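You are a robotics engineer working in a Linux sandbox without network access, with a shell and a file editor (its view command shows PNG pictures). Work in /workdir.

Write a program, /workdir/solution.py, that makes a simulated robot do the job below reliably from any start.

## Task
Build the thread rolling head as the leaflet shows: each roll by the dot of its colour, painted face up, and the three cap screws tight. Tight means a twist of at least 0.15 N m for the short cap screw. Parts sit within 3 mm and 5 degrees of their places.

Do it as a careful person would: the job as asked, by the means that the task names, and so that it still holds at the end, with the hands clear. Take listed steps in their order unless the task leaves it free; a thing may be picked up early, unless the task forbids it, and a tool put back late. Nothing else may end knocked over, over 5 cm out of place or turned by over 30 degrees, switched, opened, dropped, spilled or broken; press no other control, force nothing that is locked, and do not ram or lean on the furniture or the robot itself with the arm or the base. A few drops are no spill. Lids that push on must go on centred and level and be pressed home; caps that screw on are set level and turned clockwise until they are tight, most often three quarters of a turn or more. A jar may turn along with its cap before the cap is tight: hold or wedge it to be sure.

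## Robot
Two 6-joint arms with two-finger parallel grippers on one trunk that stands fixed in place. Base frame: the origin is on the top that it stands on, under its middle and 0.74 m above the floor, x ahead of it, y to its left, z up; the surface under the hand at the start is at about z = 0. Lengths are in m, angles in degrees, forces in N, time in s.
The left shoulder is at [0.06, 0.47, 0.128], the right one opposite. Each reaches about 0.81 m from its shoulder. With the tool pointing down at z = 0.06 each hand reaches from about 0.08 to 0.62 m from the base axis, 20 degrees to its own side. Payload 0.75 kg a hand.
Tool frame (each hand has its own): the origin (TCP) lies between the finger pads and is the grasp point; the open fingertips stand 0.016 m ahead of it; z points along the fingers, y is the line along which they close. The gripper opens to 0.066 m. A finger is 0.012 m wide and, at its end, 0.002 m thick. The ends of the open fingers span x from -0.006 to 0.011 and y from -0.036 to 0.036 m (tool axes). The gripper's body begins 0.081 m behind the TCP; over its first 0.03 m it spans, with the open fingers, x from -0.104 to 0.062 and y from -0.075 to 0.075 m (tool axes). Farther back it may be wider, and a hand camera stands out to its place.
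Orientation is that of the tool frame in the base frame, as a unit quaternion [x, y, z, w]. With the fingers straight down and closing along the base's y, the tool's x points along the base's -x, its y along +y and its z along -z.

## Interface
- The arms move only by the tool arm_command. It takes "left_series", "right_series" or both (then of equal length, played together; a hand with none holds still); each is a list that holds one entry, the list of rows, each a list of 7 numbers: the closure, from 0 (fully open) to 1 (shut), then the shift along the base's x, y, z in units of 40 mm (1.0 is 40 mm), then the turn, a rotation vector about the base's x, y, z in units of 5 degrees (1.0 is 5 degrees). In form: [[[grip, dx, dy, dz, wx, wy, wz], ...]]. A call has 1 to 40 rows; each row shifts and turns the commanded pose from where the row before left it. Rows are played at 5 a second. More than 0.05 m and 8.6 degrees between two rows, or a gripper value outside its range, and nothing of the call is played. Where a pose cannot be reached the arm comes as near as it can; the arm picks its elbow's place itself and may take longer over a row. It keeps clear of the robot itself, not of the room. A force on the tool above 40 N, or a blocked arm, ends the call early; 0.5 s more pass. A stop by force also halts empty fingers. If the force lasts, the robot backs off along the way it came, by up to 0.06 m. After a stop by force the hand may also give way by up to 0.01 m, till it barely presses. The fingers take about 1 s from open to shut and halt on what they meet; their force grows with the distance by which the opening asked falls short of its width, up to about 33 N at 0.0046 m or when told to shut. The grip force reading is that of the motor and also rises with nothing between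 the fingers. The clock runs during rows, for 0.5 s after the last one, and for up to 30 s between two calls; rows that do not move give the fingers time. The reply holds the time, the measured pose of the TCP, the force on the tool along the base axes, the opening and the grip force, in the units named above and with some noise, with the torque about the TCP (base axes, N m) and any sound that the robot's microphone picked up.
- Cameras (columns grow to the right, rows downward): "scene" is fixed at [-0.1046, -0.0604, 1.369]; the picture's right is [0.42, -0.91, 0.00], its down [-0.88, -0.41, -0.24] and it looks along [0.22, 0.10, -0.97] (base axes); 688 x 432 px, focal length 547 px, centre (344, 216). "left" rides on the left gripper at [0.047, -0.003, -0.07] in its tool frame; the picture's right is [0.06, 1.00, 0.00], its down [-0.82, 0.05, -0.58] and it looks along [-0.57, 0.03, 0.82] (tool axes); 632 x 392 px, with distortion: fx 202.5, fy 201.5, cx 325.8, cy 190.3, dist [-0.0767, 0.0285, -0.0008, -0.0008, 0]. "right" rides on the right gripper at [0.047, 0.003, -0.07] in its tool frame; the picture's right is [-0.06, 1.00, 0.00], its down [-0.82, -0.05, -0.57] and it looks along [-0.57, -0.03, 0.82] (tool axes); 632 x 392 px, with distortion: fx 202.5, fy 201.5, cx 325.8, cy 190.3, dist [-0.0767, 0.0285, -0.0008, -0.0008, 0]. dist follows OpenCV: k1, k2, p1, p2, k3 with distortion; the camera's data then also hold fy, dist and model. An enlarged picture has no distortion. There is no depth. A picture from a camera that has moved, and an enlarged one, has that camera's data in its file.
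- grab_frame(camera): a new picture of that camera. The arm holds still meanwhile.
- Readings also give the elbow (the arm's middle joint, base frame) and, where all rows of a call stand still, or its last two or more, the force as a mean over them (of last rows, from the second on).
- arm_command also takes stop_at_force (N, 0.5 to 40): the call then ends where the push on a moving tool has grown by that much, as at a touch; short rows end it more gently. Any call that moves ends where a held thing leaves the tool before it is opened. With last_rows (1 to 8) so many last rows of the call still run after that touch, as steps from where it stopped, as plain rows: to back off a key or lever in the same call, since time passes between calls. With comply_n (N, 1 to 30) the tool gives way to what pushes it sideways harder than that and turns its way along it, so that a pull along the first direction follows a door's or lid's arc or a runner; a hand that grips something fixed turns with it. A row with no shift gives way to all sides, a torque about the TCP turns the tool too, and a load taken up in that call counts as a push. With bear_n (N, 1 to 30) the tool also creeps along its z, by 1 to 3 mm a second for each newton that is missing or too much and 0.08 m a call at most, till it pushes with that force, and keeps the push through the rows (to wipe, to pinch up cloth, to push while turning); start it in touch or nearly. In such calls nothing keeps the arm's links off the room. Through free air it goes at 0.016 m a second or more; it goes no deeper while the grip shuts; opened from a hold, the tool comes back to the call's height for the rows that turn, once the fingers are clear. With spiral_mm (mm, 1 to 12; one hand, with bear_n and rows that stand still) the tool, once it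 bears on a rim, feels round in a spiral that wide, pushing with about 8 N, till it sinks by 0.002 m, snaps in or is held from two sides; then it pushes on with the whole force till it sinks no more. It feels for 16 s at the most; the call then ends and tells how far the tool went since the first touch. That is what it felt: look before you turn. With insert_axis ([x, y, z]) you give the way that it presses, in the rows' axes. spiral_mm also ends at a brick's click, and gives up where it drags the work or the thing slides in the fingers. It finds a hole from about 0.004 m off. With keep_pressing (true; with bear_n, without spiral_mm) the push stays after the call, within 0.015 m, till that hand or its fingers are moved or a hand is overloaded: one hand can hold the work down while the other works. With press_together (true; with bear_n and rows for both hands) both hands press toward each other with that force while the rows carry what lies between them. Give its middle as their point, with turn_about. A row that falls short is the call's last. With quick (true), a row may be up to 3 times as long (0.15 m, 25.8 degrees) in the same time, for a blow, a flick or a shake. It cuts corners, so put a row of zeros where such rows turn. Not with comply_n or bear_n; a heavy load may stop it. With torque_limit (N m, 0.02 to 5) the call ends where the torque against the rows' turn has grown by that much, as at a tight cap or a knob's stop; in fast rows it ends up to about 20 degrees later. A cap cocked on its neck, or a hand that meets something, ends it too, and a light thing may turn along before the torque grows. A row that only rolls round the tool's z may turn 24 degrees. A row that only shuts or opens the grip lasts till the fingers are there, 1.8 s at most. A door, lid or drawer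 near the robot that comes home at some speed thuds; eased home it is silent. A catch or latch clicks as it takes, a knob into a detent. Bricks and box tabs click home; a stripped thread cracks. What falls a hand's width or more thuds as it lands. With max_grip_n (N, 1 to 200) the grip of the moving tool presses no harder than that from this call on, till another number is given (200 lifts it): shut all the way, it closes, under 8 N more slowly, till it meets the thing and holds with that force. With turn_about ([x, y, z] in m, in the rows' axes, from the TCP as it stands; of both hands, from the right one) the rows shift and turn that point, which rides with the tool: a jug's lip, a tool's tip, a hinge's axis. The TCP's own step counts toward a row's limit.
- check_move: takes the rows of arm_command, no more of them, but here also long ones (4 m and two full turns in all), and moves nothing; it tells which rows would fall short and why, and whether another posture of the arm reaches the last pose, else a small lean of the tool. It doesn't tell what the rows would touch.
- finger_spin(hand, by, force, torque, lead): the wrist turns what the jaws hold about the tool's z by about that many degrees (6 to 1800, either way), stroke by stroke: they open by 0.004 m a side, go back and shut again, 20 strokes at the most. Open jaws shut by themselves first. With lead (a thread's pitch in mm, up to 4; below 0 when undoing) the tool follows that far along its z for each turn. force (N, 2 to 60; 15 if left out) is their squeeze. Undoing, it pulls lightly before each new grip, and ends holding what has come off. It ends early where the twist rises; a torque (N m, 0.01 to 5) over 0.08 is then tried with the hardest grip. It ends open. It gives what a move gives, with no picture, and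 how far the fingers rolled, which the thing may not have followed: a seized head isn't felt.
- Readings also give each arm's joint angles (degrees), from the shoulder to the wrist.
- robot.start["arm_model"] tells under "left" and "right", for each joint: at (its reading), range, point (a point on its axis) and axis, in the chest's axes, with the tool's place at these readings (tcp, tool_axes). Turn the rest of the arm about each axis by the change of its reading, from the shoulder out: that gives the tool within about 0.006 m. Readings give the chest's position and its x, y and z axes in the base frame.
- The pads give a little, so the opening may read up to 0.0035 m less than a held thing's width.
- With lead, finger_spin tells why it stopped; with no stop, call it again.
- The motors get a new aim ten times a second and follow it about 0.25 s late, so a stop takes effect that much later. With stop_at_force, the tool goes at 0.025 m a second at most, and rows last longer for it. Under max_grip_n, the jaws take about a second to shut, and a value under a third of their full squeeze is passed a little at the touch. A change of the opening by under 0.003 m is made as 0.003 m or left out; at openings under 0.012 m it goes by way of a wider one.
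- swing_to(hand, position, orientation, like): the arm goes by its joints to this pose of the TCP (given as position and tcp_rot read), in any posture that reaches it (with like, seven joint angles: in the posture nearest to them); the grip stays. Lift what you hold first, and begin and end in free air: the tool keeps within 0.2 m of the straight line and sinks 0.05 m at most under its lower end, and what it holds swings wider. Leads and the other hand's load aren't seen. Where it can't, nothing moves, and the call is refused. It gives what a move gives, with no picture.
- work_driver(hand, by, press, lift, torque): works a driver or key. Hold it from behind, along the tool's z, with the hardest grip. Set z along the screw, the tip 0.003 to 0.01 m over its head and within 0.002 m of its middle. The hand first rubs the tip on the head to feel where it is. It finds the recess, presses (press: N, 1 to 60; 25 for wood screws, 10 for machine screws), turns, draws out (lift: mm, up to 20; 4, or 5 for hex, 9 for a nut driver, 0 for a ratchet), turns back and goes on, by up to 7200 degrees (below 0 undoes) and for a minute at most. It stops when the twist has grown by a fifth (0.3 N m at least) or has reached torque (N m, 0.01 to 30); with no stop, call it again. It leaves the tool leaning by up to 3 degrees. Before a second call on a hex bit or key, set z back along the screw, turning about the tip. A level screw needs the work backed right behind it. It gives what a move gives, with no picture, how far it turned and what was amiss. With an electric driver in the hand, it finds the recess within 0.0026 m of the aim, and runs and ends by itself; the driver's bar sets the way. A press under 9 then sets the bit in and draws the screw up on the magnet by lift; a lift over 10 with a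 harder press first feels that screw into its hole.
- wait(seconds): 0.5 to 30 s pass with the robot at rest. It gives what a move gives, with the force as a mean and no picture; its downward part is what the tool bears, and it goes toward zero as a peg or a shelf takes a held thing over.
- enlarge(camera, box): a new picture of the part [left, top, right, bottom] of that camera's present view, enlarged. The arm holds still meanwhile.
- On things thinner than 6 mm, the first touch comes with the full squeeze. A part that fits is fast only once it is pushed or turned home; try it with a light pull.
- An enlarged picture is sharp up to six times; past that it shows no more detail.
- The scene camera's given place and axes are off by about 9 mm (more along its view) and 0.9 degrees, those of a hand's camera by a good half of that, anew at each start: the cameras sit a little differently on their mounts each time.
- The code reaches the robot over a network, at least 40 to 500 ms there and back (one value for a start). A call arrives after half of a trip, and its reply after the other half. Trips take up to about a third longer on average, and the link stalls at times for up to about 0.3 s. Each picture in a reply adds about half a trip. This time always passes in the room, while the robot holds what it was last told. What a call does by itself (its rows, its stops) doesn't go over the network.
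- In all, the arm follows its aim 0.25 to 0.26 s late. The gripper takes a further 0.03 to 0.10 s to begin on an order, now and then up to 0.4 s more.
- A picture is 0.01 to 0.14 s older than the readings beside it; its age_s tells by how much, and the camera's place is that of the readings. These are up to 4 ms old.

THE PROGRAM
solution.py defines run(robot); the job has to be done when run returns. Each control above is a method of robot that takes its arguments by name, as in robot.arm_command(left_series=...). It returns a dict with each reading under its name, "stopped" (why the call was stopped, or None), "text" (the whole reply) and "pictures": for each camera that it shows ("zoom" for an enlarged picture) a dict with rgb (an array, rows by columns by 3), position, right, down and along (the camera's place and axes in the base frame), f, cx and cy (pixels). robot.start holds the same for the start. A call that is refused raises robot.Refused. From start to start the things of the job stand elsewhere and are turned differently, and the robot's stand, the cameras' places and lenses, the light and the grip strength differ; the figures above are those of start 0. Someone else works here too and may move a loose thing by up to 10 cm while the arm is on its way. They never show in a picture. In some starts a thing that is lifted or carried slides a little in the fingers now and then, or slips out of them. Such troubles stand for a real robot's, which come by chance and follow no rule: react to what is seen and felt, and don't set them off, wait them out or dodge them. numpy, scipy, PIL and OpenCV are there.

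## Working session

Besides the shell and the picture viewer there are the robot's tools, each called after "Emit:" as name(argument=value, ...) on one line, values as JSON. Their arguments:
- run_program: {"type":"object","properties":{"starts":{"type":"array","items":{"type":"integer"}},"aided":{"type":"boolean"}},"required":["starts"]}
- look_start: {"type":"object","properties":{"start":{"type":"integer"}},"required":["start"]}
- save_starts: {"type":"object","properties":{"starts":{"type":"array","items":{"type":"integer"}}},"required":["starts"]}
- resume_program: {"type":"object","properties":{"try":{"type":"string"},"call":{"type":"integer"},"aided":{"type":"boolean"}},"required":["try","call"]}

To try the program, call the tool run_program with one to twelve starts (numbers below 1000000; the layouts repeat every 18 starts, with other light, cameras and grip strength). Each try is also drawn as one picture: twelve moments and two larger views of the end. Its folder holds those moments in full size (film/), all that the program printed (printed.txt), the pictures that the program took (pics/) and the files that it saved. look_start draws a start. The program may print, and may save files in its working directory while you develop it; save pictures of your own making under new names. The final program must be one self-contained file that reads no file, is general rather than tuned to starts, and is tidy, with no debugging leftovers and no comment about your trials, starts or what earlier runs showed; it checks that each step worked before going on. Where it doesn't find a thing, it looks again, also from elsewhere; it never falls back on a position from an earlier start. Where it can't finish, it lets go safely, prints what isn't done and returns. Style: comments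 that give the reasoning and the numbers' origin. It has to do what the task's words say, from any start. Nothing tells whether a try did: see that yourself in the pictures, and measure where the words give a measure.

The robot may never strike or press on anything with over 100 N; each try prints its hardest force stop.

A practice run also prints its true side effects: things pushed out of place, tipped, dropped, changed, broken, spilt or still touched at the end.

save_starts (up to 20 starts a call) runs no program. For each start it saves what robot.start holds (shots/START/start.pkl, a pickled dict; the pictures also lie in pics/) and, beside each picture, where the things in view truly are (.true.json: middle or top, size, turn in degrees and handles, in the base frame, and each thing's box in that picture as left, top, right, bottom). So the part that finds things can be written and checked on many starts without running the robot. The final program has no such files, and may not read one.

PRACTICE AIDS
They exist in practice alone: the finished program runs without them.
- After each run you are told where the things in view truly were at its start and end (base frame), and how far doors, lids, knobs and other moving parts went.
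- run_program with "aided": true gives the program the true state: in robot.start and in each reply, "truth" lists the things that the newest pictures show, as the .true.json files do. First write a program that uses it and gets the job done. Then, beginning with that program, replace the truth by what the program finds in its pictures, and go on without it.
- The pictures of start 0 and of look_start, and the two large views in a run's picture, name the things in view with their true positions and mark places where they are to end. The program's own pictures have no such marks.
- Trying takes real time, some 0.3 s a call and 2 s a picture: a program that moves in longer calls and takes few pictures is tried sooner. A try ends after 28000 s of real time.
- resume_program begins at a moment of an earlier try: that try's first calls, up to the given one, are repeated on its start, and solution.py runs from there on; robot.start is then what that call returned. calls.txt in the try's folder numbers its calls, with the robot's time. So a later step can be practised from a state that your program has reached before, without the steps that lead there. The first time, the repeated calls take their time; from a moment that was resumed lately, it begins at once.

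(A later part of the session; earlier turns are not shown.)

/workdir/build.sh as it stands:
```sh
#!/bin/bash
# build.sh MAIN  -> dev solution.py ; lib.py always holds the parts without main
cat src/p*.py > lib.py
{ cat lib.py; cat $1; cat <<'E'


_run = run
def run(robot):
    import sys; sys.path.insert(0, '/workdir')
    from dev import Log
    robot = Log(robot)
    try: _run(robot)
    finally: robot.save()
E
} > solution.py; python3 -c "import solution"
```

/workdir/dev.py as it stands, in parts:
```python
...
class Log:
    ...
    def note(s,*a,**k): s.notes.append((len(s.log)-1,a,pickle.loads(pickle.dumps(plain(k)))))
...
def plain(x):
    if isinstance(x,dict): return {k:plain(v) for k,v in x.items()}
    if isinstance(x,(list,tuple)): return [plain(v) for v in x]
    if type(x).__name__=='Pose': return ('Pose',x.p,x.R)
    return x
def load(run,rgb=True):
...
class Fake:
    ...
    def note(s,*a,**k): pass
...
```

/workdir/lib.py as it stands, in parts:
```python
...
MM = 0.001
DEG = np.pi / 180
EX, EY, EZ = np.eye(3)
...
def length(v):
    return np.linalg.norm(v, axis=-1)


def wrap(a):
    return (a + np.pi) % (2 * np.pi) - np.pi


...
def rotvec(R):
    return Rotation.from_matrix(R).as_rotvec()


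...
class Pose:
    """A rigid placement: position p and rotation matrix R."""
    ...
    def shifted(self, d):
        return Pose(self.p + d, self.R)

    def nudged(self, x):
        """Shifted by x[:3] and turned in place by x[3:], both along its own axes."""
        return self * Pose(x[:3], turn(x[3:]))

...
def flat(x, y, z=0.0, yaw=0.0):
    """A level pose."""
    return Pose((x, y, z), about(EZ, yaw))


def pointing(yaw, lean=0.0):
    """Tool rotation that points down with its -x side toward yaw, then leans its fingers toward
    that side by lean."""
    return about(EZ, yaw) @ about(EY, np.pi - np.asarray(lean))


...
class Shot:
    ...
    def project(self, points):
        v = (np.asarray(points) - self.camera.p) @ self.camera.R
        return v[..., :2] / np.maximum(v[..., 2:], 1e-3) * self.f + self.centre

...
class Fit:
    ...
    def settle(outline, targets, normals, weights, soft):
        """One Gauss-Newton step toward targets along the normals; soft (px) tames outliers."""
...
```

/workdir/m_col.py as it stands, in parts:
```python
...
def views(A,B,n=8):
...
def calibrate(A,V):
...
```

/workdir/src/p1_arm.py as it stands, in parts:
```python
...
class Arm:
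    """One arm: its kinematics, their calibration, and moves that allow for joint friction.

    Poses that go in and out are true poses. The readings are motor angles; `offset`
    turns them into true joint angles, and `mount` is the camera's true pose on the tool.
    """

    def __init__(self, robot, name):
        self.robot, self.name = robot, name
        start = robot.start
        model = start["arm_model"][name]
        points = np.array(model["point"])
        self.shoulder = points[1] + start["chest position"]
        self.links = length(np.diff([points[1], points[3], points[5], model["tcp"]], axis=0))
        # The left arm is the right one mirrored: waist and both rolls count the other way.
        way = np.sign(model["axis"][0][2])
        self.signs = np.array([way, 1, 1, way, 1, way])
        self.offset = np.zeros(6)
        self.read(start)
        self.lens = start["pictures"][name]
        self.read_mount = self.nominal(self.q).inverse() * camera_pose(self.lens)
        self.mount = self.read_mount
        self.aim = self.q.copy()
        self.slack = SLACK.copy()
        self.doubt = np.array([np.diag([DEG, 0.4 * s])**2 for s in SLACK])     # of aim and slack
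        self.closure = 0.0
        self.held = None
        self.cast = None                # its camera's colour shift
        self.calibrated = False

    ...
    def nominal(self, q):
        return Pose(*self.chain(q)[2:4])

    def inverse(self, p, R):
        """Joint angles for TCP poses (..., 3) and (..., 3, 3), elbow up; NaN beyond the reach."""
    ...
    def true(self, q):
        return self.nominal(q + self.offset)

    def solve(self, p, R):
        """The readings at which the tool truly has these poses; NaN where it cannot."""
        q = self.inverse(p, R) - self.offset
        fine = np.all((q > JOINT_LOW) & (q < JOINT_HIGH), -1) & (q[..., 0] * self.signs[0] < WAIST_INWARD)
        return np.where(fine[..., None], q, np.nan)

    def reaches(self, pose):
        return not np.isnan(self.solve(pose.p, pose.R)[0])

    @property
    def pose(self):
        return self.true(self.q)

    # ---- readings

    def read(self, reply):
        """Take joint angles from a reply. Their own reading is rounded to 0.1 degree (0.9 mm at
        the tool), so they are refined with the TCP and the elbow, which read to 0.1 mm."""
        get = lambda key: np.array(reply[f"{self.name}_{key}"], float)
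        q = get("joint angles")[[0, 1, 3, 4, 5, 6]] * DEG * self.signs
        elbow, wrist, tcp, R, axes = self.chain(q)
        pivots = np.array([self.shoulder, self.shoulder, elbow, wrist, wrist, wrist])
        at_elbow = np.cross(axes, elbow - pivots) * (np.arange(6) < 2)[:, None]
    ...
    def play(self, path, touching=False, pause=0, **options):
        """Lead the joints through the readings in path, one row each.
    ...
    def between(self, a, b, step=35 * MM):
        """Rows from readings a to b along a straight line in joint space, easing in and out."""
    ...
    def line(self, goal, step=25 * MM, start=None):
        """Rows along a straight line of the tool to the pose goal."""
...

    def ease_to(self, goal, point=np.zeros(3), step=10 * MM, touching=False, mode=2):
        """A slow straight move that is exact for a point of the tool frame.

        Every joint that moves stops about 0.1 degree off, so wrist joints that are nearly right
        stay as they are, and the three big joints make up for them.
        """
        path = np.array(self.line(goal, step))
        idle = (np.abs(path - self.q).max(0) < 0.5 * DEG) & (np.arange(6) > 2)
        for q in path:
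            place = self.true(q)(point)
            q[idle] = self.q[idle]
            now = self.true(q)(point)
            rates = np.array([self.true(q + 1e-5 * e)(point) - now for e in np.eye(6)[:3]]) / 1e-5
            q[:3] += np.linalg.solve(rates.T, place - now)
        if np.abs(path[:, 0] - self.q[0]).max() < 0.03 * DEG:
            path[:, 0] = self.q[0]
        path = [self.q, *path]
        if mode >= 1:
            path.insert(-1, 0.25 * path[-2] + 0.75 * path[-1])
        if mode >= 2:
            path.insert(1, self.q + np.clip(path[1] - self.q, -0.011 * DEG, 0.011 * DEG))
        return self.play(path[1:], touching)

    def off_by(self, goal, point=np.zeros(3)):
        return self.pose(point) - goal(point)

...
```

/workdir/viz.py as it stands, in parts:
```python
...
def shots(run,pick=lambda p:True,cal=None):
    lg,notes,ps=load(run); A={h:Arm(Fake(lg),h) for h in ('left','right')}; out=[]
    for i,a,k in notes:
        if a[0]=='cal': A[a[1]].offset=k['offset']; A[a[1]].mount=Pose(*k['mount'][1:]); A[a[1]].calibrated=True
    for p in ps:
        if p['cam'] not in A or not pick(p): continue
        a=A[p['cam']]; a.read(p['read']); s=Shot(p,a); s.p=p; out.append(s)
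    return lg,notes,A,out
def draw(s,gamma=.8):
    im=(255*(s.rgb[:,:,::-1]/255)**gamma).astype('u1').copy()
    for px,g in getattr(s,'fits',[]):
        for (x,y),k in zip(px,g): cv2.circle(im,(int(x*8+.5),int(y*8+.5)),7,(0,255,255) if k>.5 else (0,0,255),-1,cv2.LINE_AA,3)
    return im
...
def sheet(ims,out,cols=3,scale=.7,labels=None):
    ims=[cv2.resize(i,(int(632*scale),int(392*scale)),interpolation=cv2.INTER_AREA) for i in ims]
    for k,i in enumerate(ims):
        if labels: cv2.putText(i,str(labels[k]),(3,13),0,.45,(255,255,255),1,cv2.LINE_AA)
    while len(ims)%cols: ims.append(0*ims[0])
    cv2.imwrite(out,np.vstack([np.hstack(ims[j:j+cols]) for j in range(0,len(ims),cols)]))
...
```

```bash
cd /workdir && sed -i 's/return self.play(path\[1:\], touching)/return self.play(path[1:], touching, pause=3)/' src/p1_arm.py && cat > m_mot.py <<'E'
def go(A,pose):
    q=A.solve(pose.p,pose.R); A.play(A.between(A.q,q))
def run(robot):
    L,Rr=Arm(robot,'left'),Arm(robot,'right'); rng=np.random.default_rng(int(robot.start['left_position'][0]*1e4))
    go(Rr,Pose([.25,-.4,.26],pointing(0))); A=L; robot.tag='motion'; n=0
    while n<18:
        goal=Pose([rng.uniform(.2,.4),rng.uniform(0.0,.3),.16],pointing(rng.uniform(-1,1)-.8,rng.choice([0,0,.5])))
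        if not(A.reaches(goal) and A.reaches(goal.shifted([0,0,.06]))): continue
        go(A,goal.shifted([0,0,.06])); E=[A.off_by(goal.shifted([0,0,.06]))]; mode=n%3; n+=1
        for dz in (.025,.008,.003,.003,.003,-.006,-.012):
            A.ease_to(goal.shifted([0,0,dz]),mode=mode); E.append(A.off_by(goal.shifted([0,0,dz])))
        robot.note('motion',A.name,mode=mode,E=np.array(E))
E
./build.sh m_mot.py; cat > a13.py <<'E'
from viz import *
import sys
np.set_printoptions(precision=2,suppress=True,linewidth=220,formatter={'float':lambda x:f'{x:5.2f}'})
M={}
for r in sorted(glob.glob(f'runs/{sys.argv[1]}_*')):
    lg,notes=pickle.load(open(r+'/log.pkl','rb')); n=0
    for i,a,k in notes:
        if a[0]=='motion': M.setdefault(k['mode'],[]).append(k['E']/MM)
        if a[0]=='play' and lg[i][3]=='motion':
            n+=1
            if 40<n<57 and len(sys.argv)>2: print('d',np.clip((k['at']-k['before'])/DEG,-9,9),'err',(k['q']-k['at'])/DEG,'slack',k['slack']/DEG)
for m,E in M.items():
    E=np.array(E); print('mode',m,len(E),'xy rms',np.sqrt((E[:,:,:2]**2).sum(2).mean(0)),'max',length(E[:,:,:2]).max(0),'z',np.sqrt((E[:,:,2]**2).mean(0)))
E
cat > a14.py <<'E'
from viz import *
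import sys
ims=[];lab=[]
for st in range(8):
    lg,notes,A,S=shots(f'runs/007_start{st}',lambda p:p['tag'].startswith('close') and any(w in p['tag'] for w in sys.argv[1].split(',')))
    for s in S: ims.append(draw(s)); lab.append(f"{st} {s.p['i']}")
n=int(sys.argv[2]); sheet(ims[:n],'v/a.png',cols=int(sys.argv[3]),scale=float(sys.argv[4]),labels=lab)
E
python3 a14.py plate 9 3 .8
```

```text
(no output)
```

Emit:
run_program(starts=[1,3])

```text
start 1: the program ran to its end; ended at 283 s after 145 calls; force stops 0; side effects: none; picture: runs/008_start1/film.png
truly, at the start (base frame, m): rolling head body middle [0.201, 0.254, 0.035], turned -133.0 degrees; roll spindle middle [0.347, 0.21, 0.036], turned -94.0 degrees; bronze thrust ring middle [0.373, 0.063, 0.004], turned -23.0 degrees; red thread roll middle [0.136, -0.07, 0.013], turned -174.0 degrees; roll spindle middle [0.344, 0.166, 0.036], turned -94.0 degrees; bronze thrust ring middle [0.278, 0.059, 0.004], turned 90.0 degrees; yellow thread roll middle [0.387, -0.224, 0.013], turned 101.0 degrees; roll spindle middle [0.341, 0.122, 0.036], turned -94.0 degrees; bronze thrust ring middle [0.249, 0.141, 0.004], turned 20.0 degrees; blue thread roll middle [0.174, 0.02, 0.013], turned -128.0 degrees; front plate middle [0.275, 0.428, 0.011], turned 158.0 degrees; short cap screw middle [0.446, 0.04, 0.005], turned -40.0 degrees; short cap screw middle [0.364, -0.007, 0.005], turned 132.0 degrees; short cap screw middle [0.46, -0.143, 0.005], turned -12.0 degrees; yellow hex key middle [0.313, -0.203, 0.065], turned 4.0 degrees; screw block middle [0.308, -0.137, 0.028], turned -86.0 degrees
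truly, at the end (base frame, m): rolling head body middle [0.201, 0.254, 0.035], turned -133.0 degrees; roll spindle middle [0.347, 0.21, 0.036], turned -94.0 degrees; bronze thrust ring middle [0.373, 0.063, 0.004], turned -23.0 degrees; red thread roll middle [0.136, -0.07, 0.013], turned -174.0 degrees; roll spindle middle [0.344, 0.166, 0.036], turned -94.0 degrees; bronze thrust ring middle [0.278, 0.059, 0.004], turned 90.0 degrees; yellow thread roll middle [0.387, -0.224, 0.013], turned 101.0 degrees; roll spindle middle [0.341, 0.122, 0.036], turned -94.0 degrees; bronze thrust ring middle [0.249, 0.141, 0.004], turned 20.0 degrees; blue thread roll middle [0.174, 0.02, 0.013], turned -128.0 degrees; front plate middle [0.275, 0.428, 0.011], turned 158.0 degrees; short cap screw middle [0.446, 0.04, 0.005], turned -40.0 degrees; short cap screw middle [0.364, -0.007, 0.005], turned 132.0 degrees; short cap screw middle [0.46, -0.143, 0.005], turned -12.0 degrees; spindle block middle [0.344, 0.166, 0.011], turned -94.0 degrees; screw block middle [0.308, -0.137, 0.028], turned -86.0 degrees

start 3: the program ran to its end; ended at 299 s after 145 calls; force stops 0; side effects: none; picture: runs/008_start3/film.png
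truly, at the start (base frame, m): rolling head body middle [0.156, 0.161, 0.035], turned -110.0 degrees; roll spindle middle [0.417, 0.263, 0.036], turned -104.0 degrees; bronze thrust ring middle [0.19, 0.339, 0.004], turned -133.0 degrees; red thread roll middle [0.154, -0.174, 0.013], turned -14.0 degrees; roll spindle middle [0.406, 0.22, 0.036], turned -104.0 degrees; bronze thrust ring middle [0.184, 0.268, 0.004], turned 92.0 degrees; yellow thread roll middle [0.281, -0.141, 0.013], turned 140.0 degrees; roll spindle middle [0.396, 0.178, 0.036], turned -104.0 degrees; bronze thrust ring middle [0.288, 0.301, 0.004], turned -170.0 degrees; blue thread roll middle [0.157, 0.053, 0.013], turned -81.0 degrees; front plate middle [0.534, 0.382, 0.011], turned -150.0 degrees; short cap screw middle [0.359, 0.101, 0.005], turned -62.0 degrees; short cap screw middle [0.436, -0.03, 0.019], turned -91.0 degrees; short cap screw middle [0.41, -0.177, 0.005], turned 176.0 degrees; yellow hex key middle [0.435, -0.118, 0.065], turned -1.0 degrees; spindle block middle [0.406, 0.22, 0.011], turned -104.0 degrees
truly, at the end (base frame, m): rolling head body middle [0.156, 0.161, 0.035], turned -110.0 degrees; roll spindle middle [0.417, 0.263, 0.036], turned -104.0 degrees; bronze thrust ring middle [0.19, 0.339, 0.004], turned -133.0 degrees; red thread roll middle [0.154, -0.174, 0.013], turned -14.0 degrees; roll spindle middle [0.406, 0.22, 0.036], turned -104.0 degrees; bronze thrust ring middle [0.184, 0.268, 0.004], turned 92.0 degrees; yellow thread roll middle [0.281, -0.141, 0.013], turned 140.0 degrees; roll spindle middle [0.396, 0.178, 0.036], turned -104.0 degrees; bronze thrust ring middle [0.288, 0.301, 0.004], turned -170.0 degrees; blue thread roll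 middle [0.157, 0.053, 0.013], turned -81.0 degrees; front plate middle [0.534, 0.382, 0.011], turned -150.0 degrees; short cap screw middle [0.359, 0.101, 0.005], turned -62.0 degrees; short cap screw middle [0.436, -0.03, 0.019], turned -91.0 degrees; short cap screw middle [0.41, -0.177, 0.005], turned 176.0 degrees; spindle block middle [0.406, 0.22, 0.011], turned -104.0 degrees; screw block middle [0.436, -0.052, 0.028], turned -91.0 degrees
```

```bash
cd /workdir && python3 a13.py 008 v
```

```text
d [-9.00  9.00 -9.00  0.01  9.00  9.00] err [ 0.25  0.54  0.28 -0.12  0.08  0.27] slack [ 0.14  0.50  0.30  0.20  0.15  0.15]
d [-0.20 -1.69  8.37  0.00 -7.57  0.00] err [ 0.18  1.04 -0.76 -0.03  0.31  0.19] slack [ 0.14  0.48  0.31  0.20  0.15  0.15]
d [-0.17 -1.16  4.20  0.00 -3.64  0.00] err [-0.04 -0.25  0.52 -0.02 -0.36  0.08] slack [ 0.14  0.66  0.38  0.20  0.19  0.15]
d [ 0.04  0.26  0.42  0.00 -0.59 -0.54] err [-0.05 -0.31  0.85  0.08 -0.69  0.23] slack [ 0.14  0.64  0.35  0.20  0.16  0.15]
d [ 0.00  0.31 -0.85  0.00  0.69  0.00] err [-0.01 -0.26  0.29  0.00  0.00 -0.07] slack [ 0.16  0.77  0.30  0.20  0.13  0.17]
d [ 0.00  0.27 -0.30  0.00  0.00  0.00] err [ 0.04 -0.17  0.05 -0.06  0.07  0.01] slack [ 0.16  0.82  0.42  0.20  0.12  0.17]
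d [ 0.00  0.23  1.57  0.00 -1.76  0.00] err [ 0.01 -0.21  0.37  0.00 -0.26 -0.30] slack [ 0.16  0.84  0.43  0.20  0.12  0.17]
d [ 0.00  0.29  0.65  0.00 -0.84  0.00] err [ 0.01 -0.20  0.33  0.02 -0.18  0.00] slack [ 0.16  0.86  0.36  0.20  0.08  0.17]
d [ 9.00 -9.00  9.00 -9.00 -9.00 -0.91] err [-0.56 -1.10 -0.96  0.19  0.50 -1.09] slack [ 0.16  0.87  0.32  0.20  0.07  0.17]
d [ 0.56  2.02  7.11 -1.08 -7.45  2.67] err [-0.19  0.11 -0.11  0.34  0.43 -0.58] slack [ 0.16  0.82  0.34  0.21  0.07  0.17]
d [ 0.19  0.71  2.91 -0.93 -3.96  1.50] err [-0.15  0.12 -0.37  0.43  0.60 -0.59] slack [ 0.16  0.80  0.34  0.22  0.08  0.23]
d [ 0.15  0.17  1.17 -0.63 -1.66  0.89] err [ 0.12  0.06  0.07 -0.20  0.06  0.07] slack [ 0.16  0.79  0.35  0.23  0.09  0.26]
d [ 0.00 -0.04 -0.08  0.00  0.00  0.00] err [ 0.09 -0.73 -0.00 -0.55 -0.11  0.94] slack [ 0.16  0.78  0.35  0.23  0.09  0.25]
d [-0.21  0.68  0.05  0.76  0.00 -1.00] err [-0.07  0.19  0.01  0.01 -0.11  0.30] slack [ 0.16  0.46  0.35  0.23  0.09  0.25]
d [-0.12  0.43  1.33  0.00 -1.78  0.00] err [-0.22 -0.11  0.05  0.20 -0.23 -0.51] slack [ 0.14  0.42  0.35  0.22  0.09  0.36]
d [ 0.42  0.53  0.90 -0.89 -1.09  1.19] err [-0.09  0.15  0.08  0.01 -0.35 -0.19] slack [ 0.12  0.43  0.34  0.22  0.08  0.36]
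d [ 7.45 -9.00  9.00  0.24  2.14 -9.00] err [-0.77  0.46 -2.00  1.40  1.59 -0.37] slack [ 0.14  0.84  0.24  0.22  0.05  0.21]
d [ 0.77 -0.19  8.33 -1.40 -8.18  0.00] err [-0.37  0.38 -0.22  0.64  0.75 -0.58] slack [ 0.15  0.86  0.28  0.15  0.00  0.20]
d [ 0.37  0.01  2.94 -0.64 -3.87  0.95] err [ 0.07 -0.07  0.06 -0.09 -0.03 -0.37] slack [ 0.15  0.79  0.29  0.24  0.11  0.20]
d [-0.02  0.23  0.70  0.00 -0.88  0.00] err [-0.07 -0.02  0.05 -0.02 -0.09 -0.10] slack [ 0.15  0.80  0.28  0.23  0.10  0.23]
d [ 0.07 -0.03  0.01  0.00  0.00  0.00] err [ 0.02 -0.32  0.08 -0.11 -0.12  0.14] slack [ 0.13  0.80  0.28  0.23  0.10  0.23]
d [ 0.02  0.26  0.00  0.00  0.00  0.00] err [ 0.11 -0.23  0.21 -0.26 -0.34  0.19] slack [ 0.13  0.66  0.28  0.23  0.10  0.23]
d [ 0.00  0.65  0.97  0.00 -1.08  0.00] err [ 0.14  0.21  0.14  0.01 -0.32  0.19] slack [ 0.12  0.71  0.28  0.23  0.10  0.23]
d [-0.13  0.01  0.71  0.00 -0.76  0.00] err [ 0.08  0.12 -0.14  0.02  0.19 -0.01] slack [ 0.12  0.68  0.28  0.23  0.09  0.23]
d [-9.00  9.00 -9.00  9.00  5.63 -8.60] err [-0.05 -0.02  1.11 -0.00 -0.74  0.23] slack [ 0.13  0.67  0.28  0.23  0.09  0.23]
d [ 0.05 -0.35  6.19  0.52 -5.49 -3.33] err [ 0.01  0.35 -0.59 -0.00  0.19  0.09] slack [ 0.13  0.67  0.35  0.23  0.15  0.23]
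d [ 0.10 -0.19  3.48  0.00 -3.00 -1.53] err [-0.08 -0.21  0.79  0.25 -0.40 -0.14] slack [ 0.13  0.74  0.45  0.23  0.18  0.24]
d [ 0.00  0.50 -0.31  0.00  0.00  0.00] err [ 0.03 -0.26  0.05 -0.00 -0.07 -0.03] slack [ 0.13  0.71  0.38  0.23  0.14  0.23]
d [ 0.00  0.22  0.00  0.00  0.00  0.00] err [-0.02 -0.20  0.00  0.05 -0.12 -0.15] slack [ 0.13  0.82  0.40  0.23  0.14  0.23]
d [ 0.00  0.14  0.11  0.00  0.00  0.00] err [-0.01 -0.03  0.30 -0.09  0.01 -0.00] slack [ 0.13  0.86  0.40  0.23  0.14  0.23]
d [ 0.11  0.12  1.22  0.00 -1.64 -0.85] err [-0.06  0.13 -0.18 -0.03  0.20 -0.15] slack [ 0.13  0.87  0.33  0.23  0.14  0.23]
d [-0.09  0.06  1.15  0.67 -1.13  0.00] err [ 0.06 -0.01  0.40  0.03 -0.65 -0.12] slack [ 0.13  0.86  0.35  0.23  0.15  0.23]
mode 0 12 xy rms [ 1.71  1.21  0.99  0.67  0.77  0.83  0.83  0.69] max [ 3.27  2.11  1.78  1.52  1.39  1.58  1.56  1.39] z [ 4.82  2.42  1.05  1.06  1.93  1.05  1.16  0.90]
mode 1 12 xy rms [ 1.36  1.30  0.88  0.80  0.78  0.66  1.01  0.77] max [ 2.10  2.26  1.48  1.58  1.68  1.35  1.84  1.60] z [ 4.60  2.21  0.89  1.06  1.18  1.48  1.17  0.85]
mode 2 12 xy rms [ 1.87  1.30  0.89  0.69  0.87  1.05  0.66  0.61] max [ 3.27  2.72  1.39  1.22  1.58  2.12  1.20  0.88] z [ 5.19  1.78  1.00  0.89  0.97  1.46  1.06  0.88]
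```

View /workdir/v/a.png

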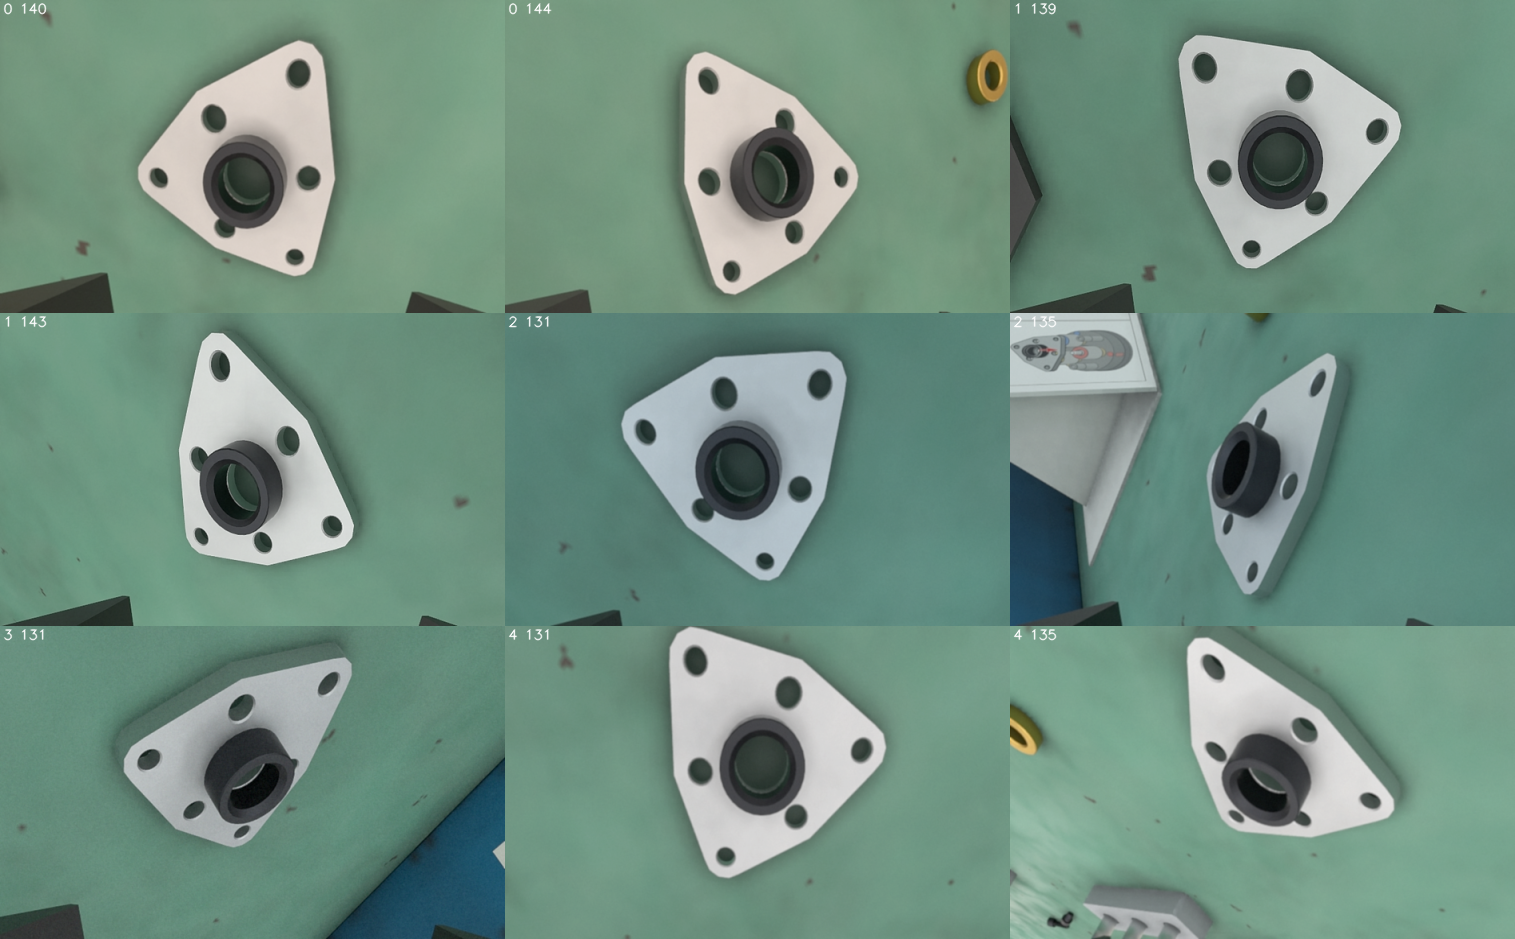

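```bash
cd /workdir
python3 - <<'E'
s=open('src/p1_arm.py').read()
s=s.replace("""        return self.nominal(q + self.offset)
""","""        return self.base * self.nominal(q + self.offset)
""")
s=s.replace("q = self.inverse(p, R) - self.offset","q = self.inverse(self.base.inverse()(p), self.base.R.T @ R) - self.offset")
s=s.replace("        self.offset = np.zeros(6)\n","        self.offset, self.base = np.zeros(6), Pose()\n")
s=s.replace("""The readings are motor angles; `offset`
    turns them into true joint angles, and `mount` is the camera's true pose on the tool.""","""The readings are motor angles; `offset` turns them
    into true joint angles, `base` is how the arm truly stands, and `mount` is the camera's true
    pose on the tool.""")
s=s.replace(", touching=False, mode=2):",", touching=False):")
s=s.replace("""        if mode >= 1:
            path.insert(-1, 0.25 * path[-2] + 0.75 * path[-1])
        if mode >= 2:
            path.insert(1, self.q + np.clip(path[1] - self.q, -0.011 * DEG, 0.011 * DEG))
        return self.play(path[1:], touching, pause=3)
""","""        # The first row only takes up the slack, the last is short, and the pause lets it settle.
        path.insert(-1, 0.25 * path[-2] + 0.75 * path[-1])
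        path[0] = self.q + np.clip(path[1] - self.q, -0.011 * DEG, 0.011 * DEG)
        return self.play(path, touching, pause=3)
""")
s=s.replace("""    # ---- readings
""","""    def calibrate(self, views):
        \"\"\"Find the joints' offsets and the camera's mount from views of one resting thing, each
        the readings and the thing's pose as the camera saw it. Returns the thing's pose in the
        arm's own frame, and the misfit in units of a view's usual error (0.25 mm, 0.12 degrees).\"\"\"
        first = self.nominal(views[0][0]) * self.read_mount * views[0][1]
        level, middle = flat(*first.p[:2], 0, first.yaw), 0.04 * EZ
        # How far each unknown may stray. The waist's offset cannot be told from a turned base.
        spread = np.r_[np.array([0.01, 0.6, 0.6, 2.5, 2, 2.5]) * DEG, 0.003, 0.003, 0.007, [0.5 * DEG] * 3,
                       0.1, 0.1, 0.003, 0.5 * DEG, 0.5 * DEG, 0.5]

        def misses(x):
            x = x * spread
            mount, thing = self.read_mount.nudged(x[6:12]), level.nudged(x[12:])
            seen = [self.nominal(q + x[:6]) * mount * pose for q, pose in views]
            return np.r_[np.ravel([[(s(middle) - thing(middle)) / (0.25 * MM),
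                                    rotvec(s.R @ thing.R.T) / (0.12 * DEG)] for s in seen]), x / spread]

        best = least_squares(misses, least_squares(misses, np.zeros(18)).x, loss="soft_l1", f_scale=2)
        x = best.x * spread
        self.offset, self.mount = x[:6], self.read_mount.nudged(x[6:12])
        return level.nudged(x[12:]), np.sqrt(np.mean(best.fun[:-18]**2))

    # ---- readings
""")
open('src/p1_arm.py','w').write(s)
s=open('viz.py').read()
s=s.replace("""    for i,a,k in notes:
        if a[0]=='cal': A[a[1]].offset=k['offset']; A[a[1]].mount=Pose(*k['mount'][1:]); A[a[1]].calibrated=True
""","""    C=pickle.load(open('v/cals.pkl','rb')).get(run,{})
    for i,a,k in notes:
        if a[0]=='cal' and 'base' in k: C[a[1]]=k
    for h,k in (C.items() if cal!=False else ()): a=A[h]; a.offset=k['offset']; a.mount=Pose(*k['mount'][1:]); a.base=Pose(*k['base'][1:]); a.calibrated=True
""")
s+='''
def rect(s,pose,z,half,ppm=4,grid=5):
    n=int(2*half*ppm); g=(np.arange(n)+.5)/ppm-half; X,Y=np.meshgrid(g,-g)
    px=s.project(pose(np.dstack([X,Y,0*X+z])*MM)).astype('f4'); im=cv2.remap(draw0(s),px[...,0],px[...,1],cv2.INTER_CUBIC); o=im.copy()
    for v in np.arange(-(half//grid)*grid,half,grid):
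        k=int((v+half)*ppm); c=(0,0,255) if v==0 else (255,255,0) if v%(2*grid)==0 else (128,128,0); cv2.line(o,(k,0),(k,n),c,1); cv2.line(o,(0,k),(n,k),c,1)
    return cv2.addWeighted(im,.7,o,.3,0)
def draw0(s,gamma=.7): return (255*(s.rgb[:,:,::-1]/255)**gamma).astype('u1')
'''
open('viz.py','w').write(s)
E
cat src/p*.py > lib.py; cat > a15.py <<'E'
from viz import *
D=pickle.load(open('v/cal3.pkl','rb')); C={}
for (st,h),V in D.items():
    lg,_=pickle.load(open(f'runs/007_start{st}/log.pkl','rb')); a=Arm(Fake(lg),h); t=time.time()
    T=[t for t in lg[0][2]['truth'] if 'body' in t['name']][0]
    B,m=a.calibrate([(q,Pose(p,R)) for q,p,R in V])
    if h=='left': yaw=B.yaw+wrap(T['yaw']*DEG-np.pi/2-B.yaw)
    C.setdefault(f'runs/007_start{st}',{})[h]=plain(dict(offset=a.offset,mount=a.mount,base=flat(*T['centre'][:2],0,yaw)*B.inverse())); print(round(m,2),end=' ')
pickle.dump(C,open('v/cals.pkl','wb')); print(time.time()-t)
E
python3 a15.py; cat > a16.py <<'E'
from viz import *
ims=[]
for st,k in ((0,0),(0,1),(4,0),(1,1)):
    lg,notes,A,S=shots(f'runs/007_start{st}',lambda p:'plate' in p['tag'])
    T=[t for t in lg[0][2]['truth'] if 'plate' in t['name']][0]; print(T)
    ims.append(rect(S[k],flat(*T['centre'][:2],0,T['yaw']*DEG),8,64,5))
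cv2.imwrite('v/a.png',np.vstack([np.hstack(ims[:2]),np.hstack(ims[2:])]))
E
python3 a16.py
```

```text
0.75 0.82 0.66 0.54 0.94 0.51 0.79 0.81 1.08 0.74 0.52 0.74 0.63 0.58 0.57 0.53 0.20401287078857422
{'name': 'front plate', 'centre': [0.348, 0.453, 0.011], 'size': [0.099, 0.096, 0.022], 'yaw': -18.0, 'tilt': 0, 'foot_top_z': [0.0, 0.022]}
{'name': 'front plate', 'centre': [0.348, 0.453, 0.011], 'size': [0.099, 0.096, 0.022], 'yaw': -18.0, 'tilt': 0, 'foot_top_z': [0.0, 0.022]}
{'name': 'front plate', 'centre': [0.389, 0.364, 0.011], 'size': [0.099, 0.096, 0.022], 'yaw': -159.0, 'tilt': 0, 'foot_top_z': [0.0, 0.022]}
{'name': 'front plate', 'centre': [0.275, 0.428, 0.011], 'size': [0.099, 0.096, 0.022], 'yaw': 158.0, 'tilt': 0, 'foot_top_z': [0.0, 0.022]}
```

View /workdir/v/a.png

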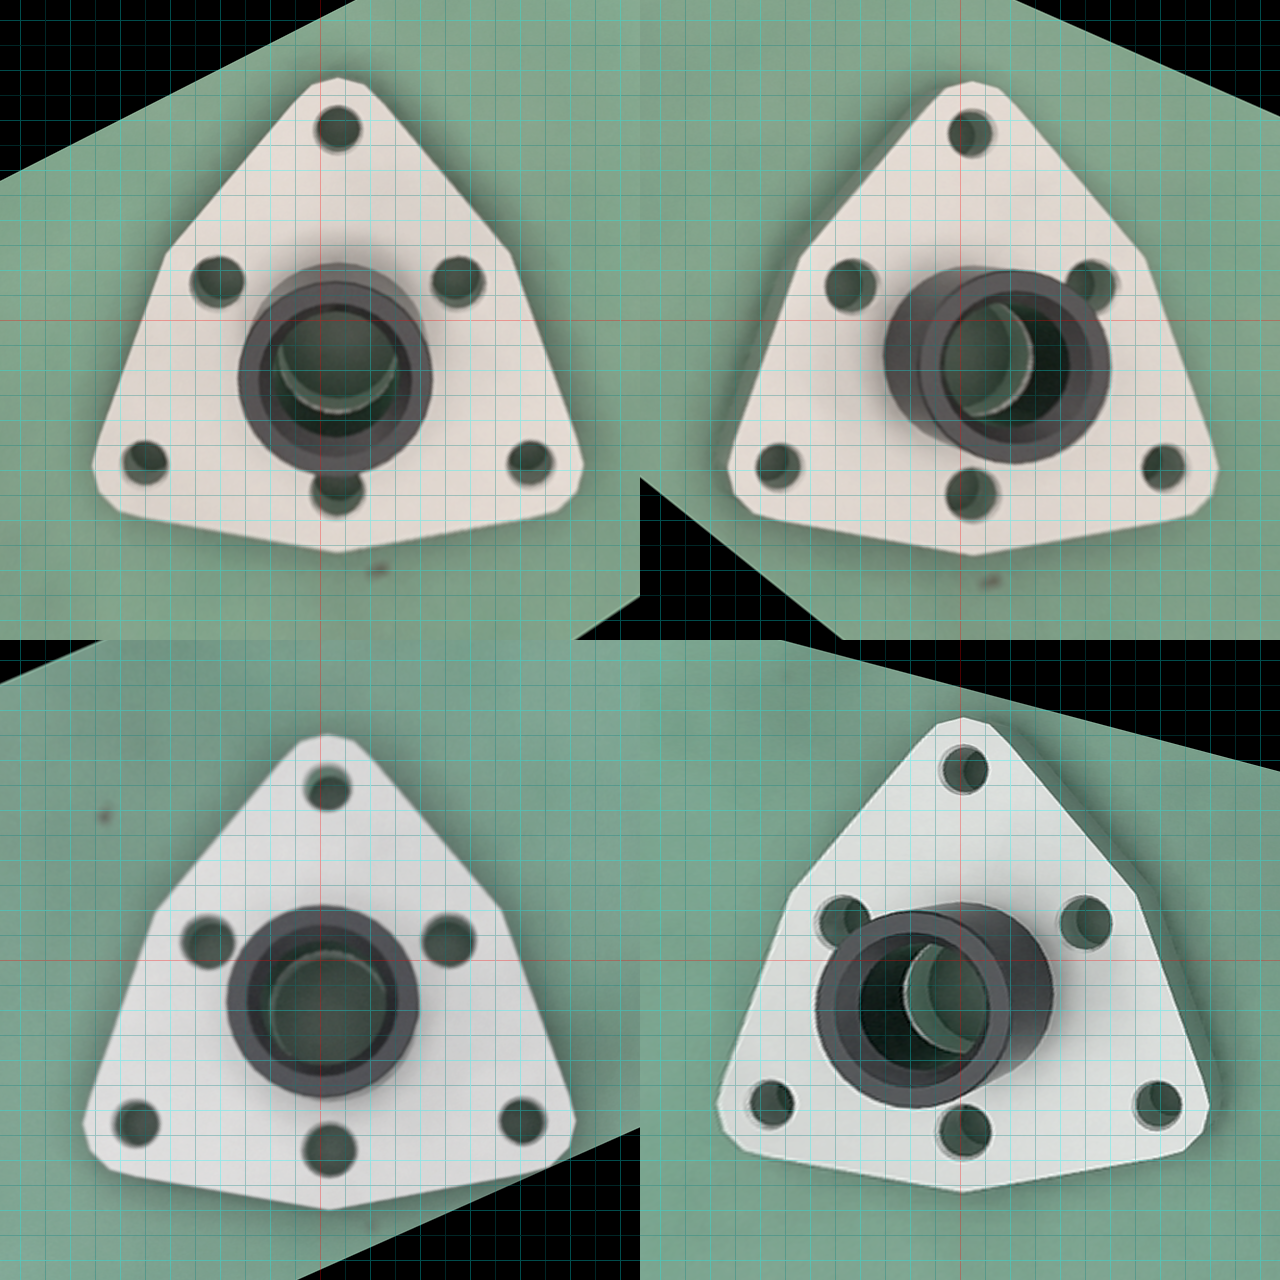

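```bash
cd /workdir && cat > a14.py <<'E'
from viz import *
ims=[];lab=[]
for w,sts in (('ring',(0,2)),('thread roll',(1,2)),('roll spindle',(0,3)),('cap screw',(0,2)),('spindle block',(1,)),('hex key',(1,))):
  for st in sts:
    lg,notes,A,S=shots(f'runs/007_start{st}',lambda p:p['tag'].startswith('close') and w in p['tag'])
    for s in S: ims.append(draw(s)); lab.append(f"{st} {s.p['i']}")
sheet(ims[:24],'v/a.png',cols=4,scale=.62,labels=lab)
E
python3 a14.py
```

```text
(no output)
```

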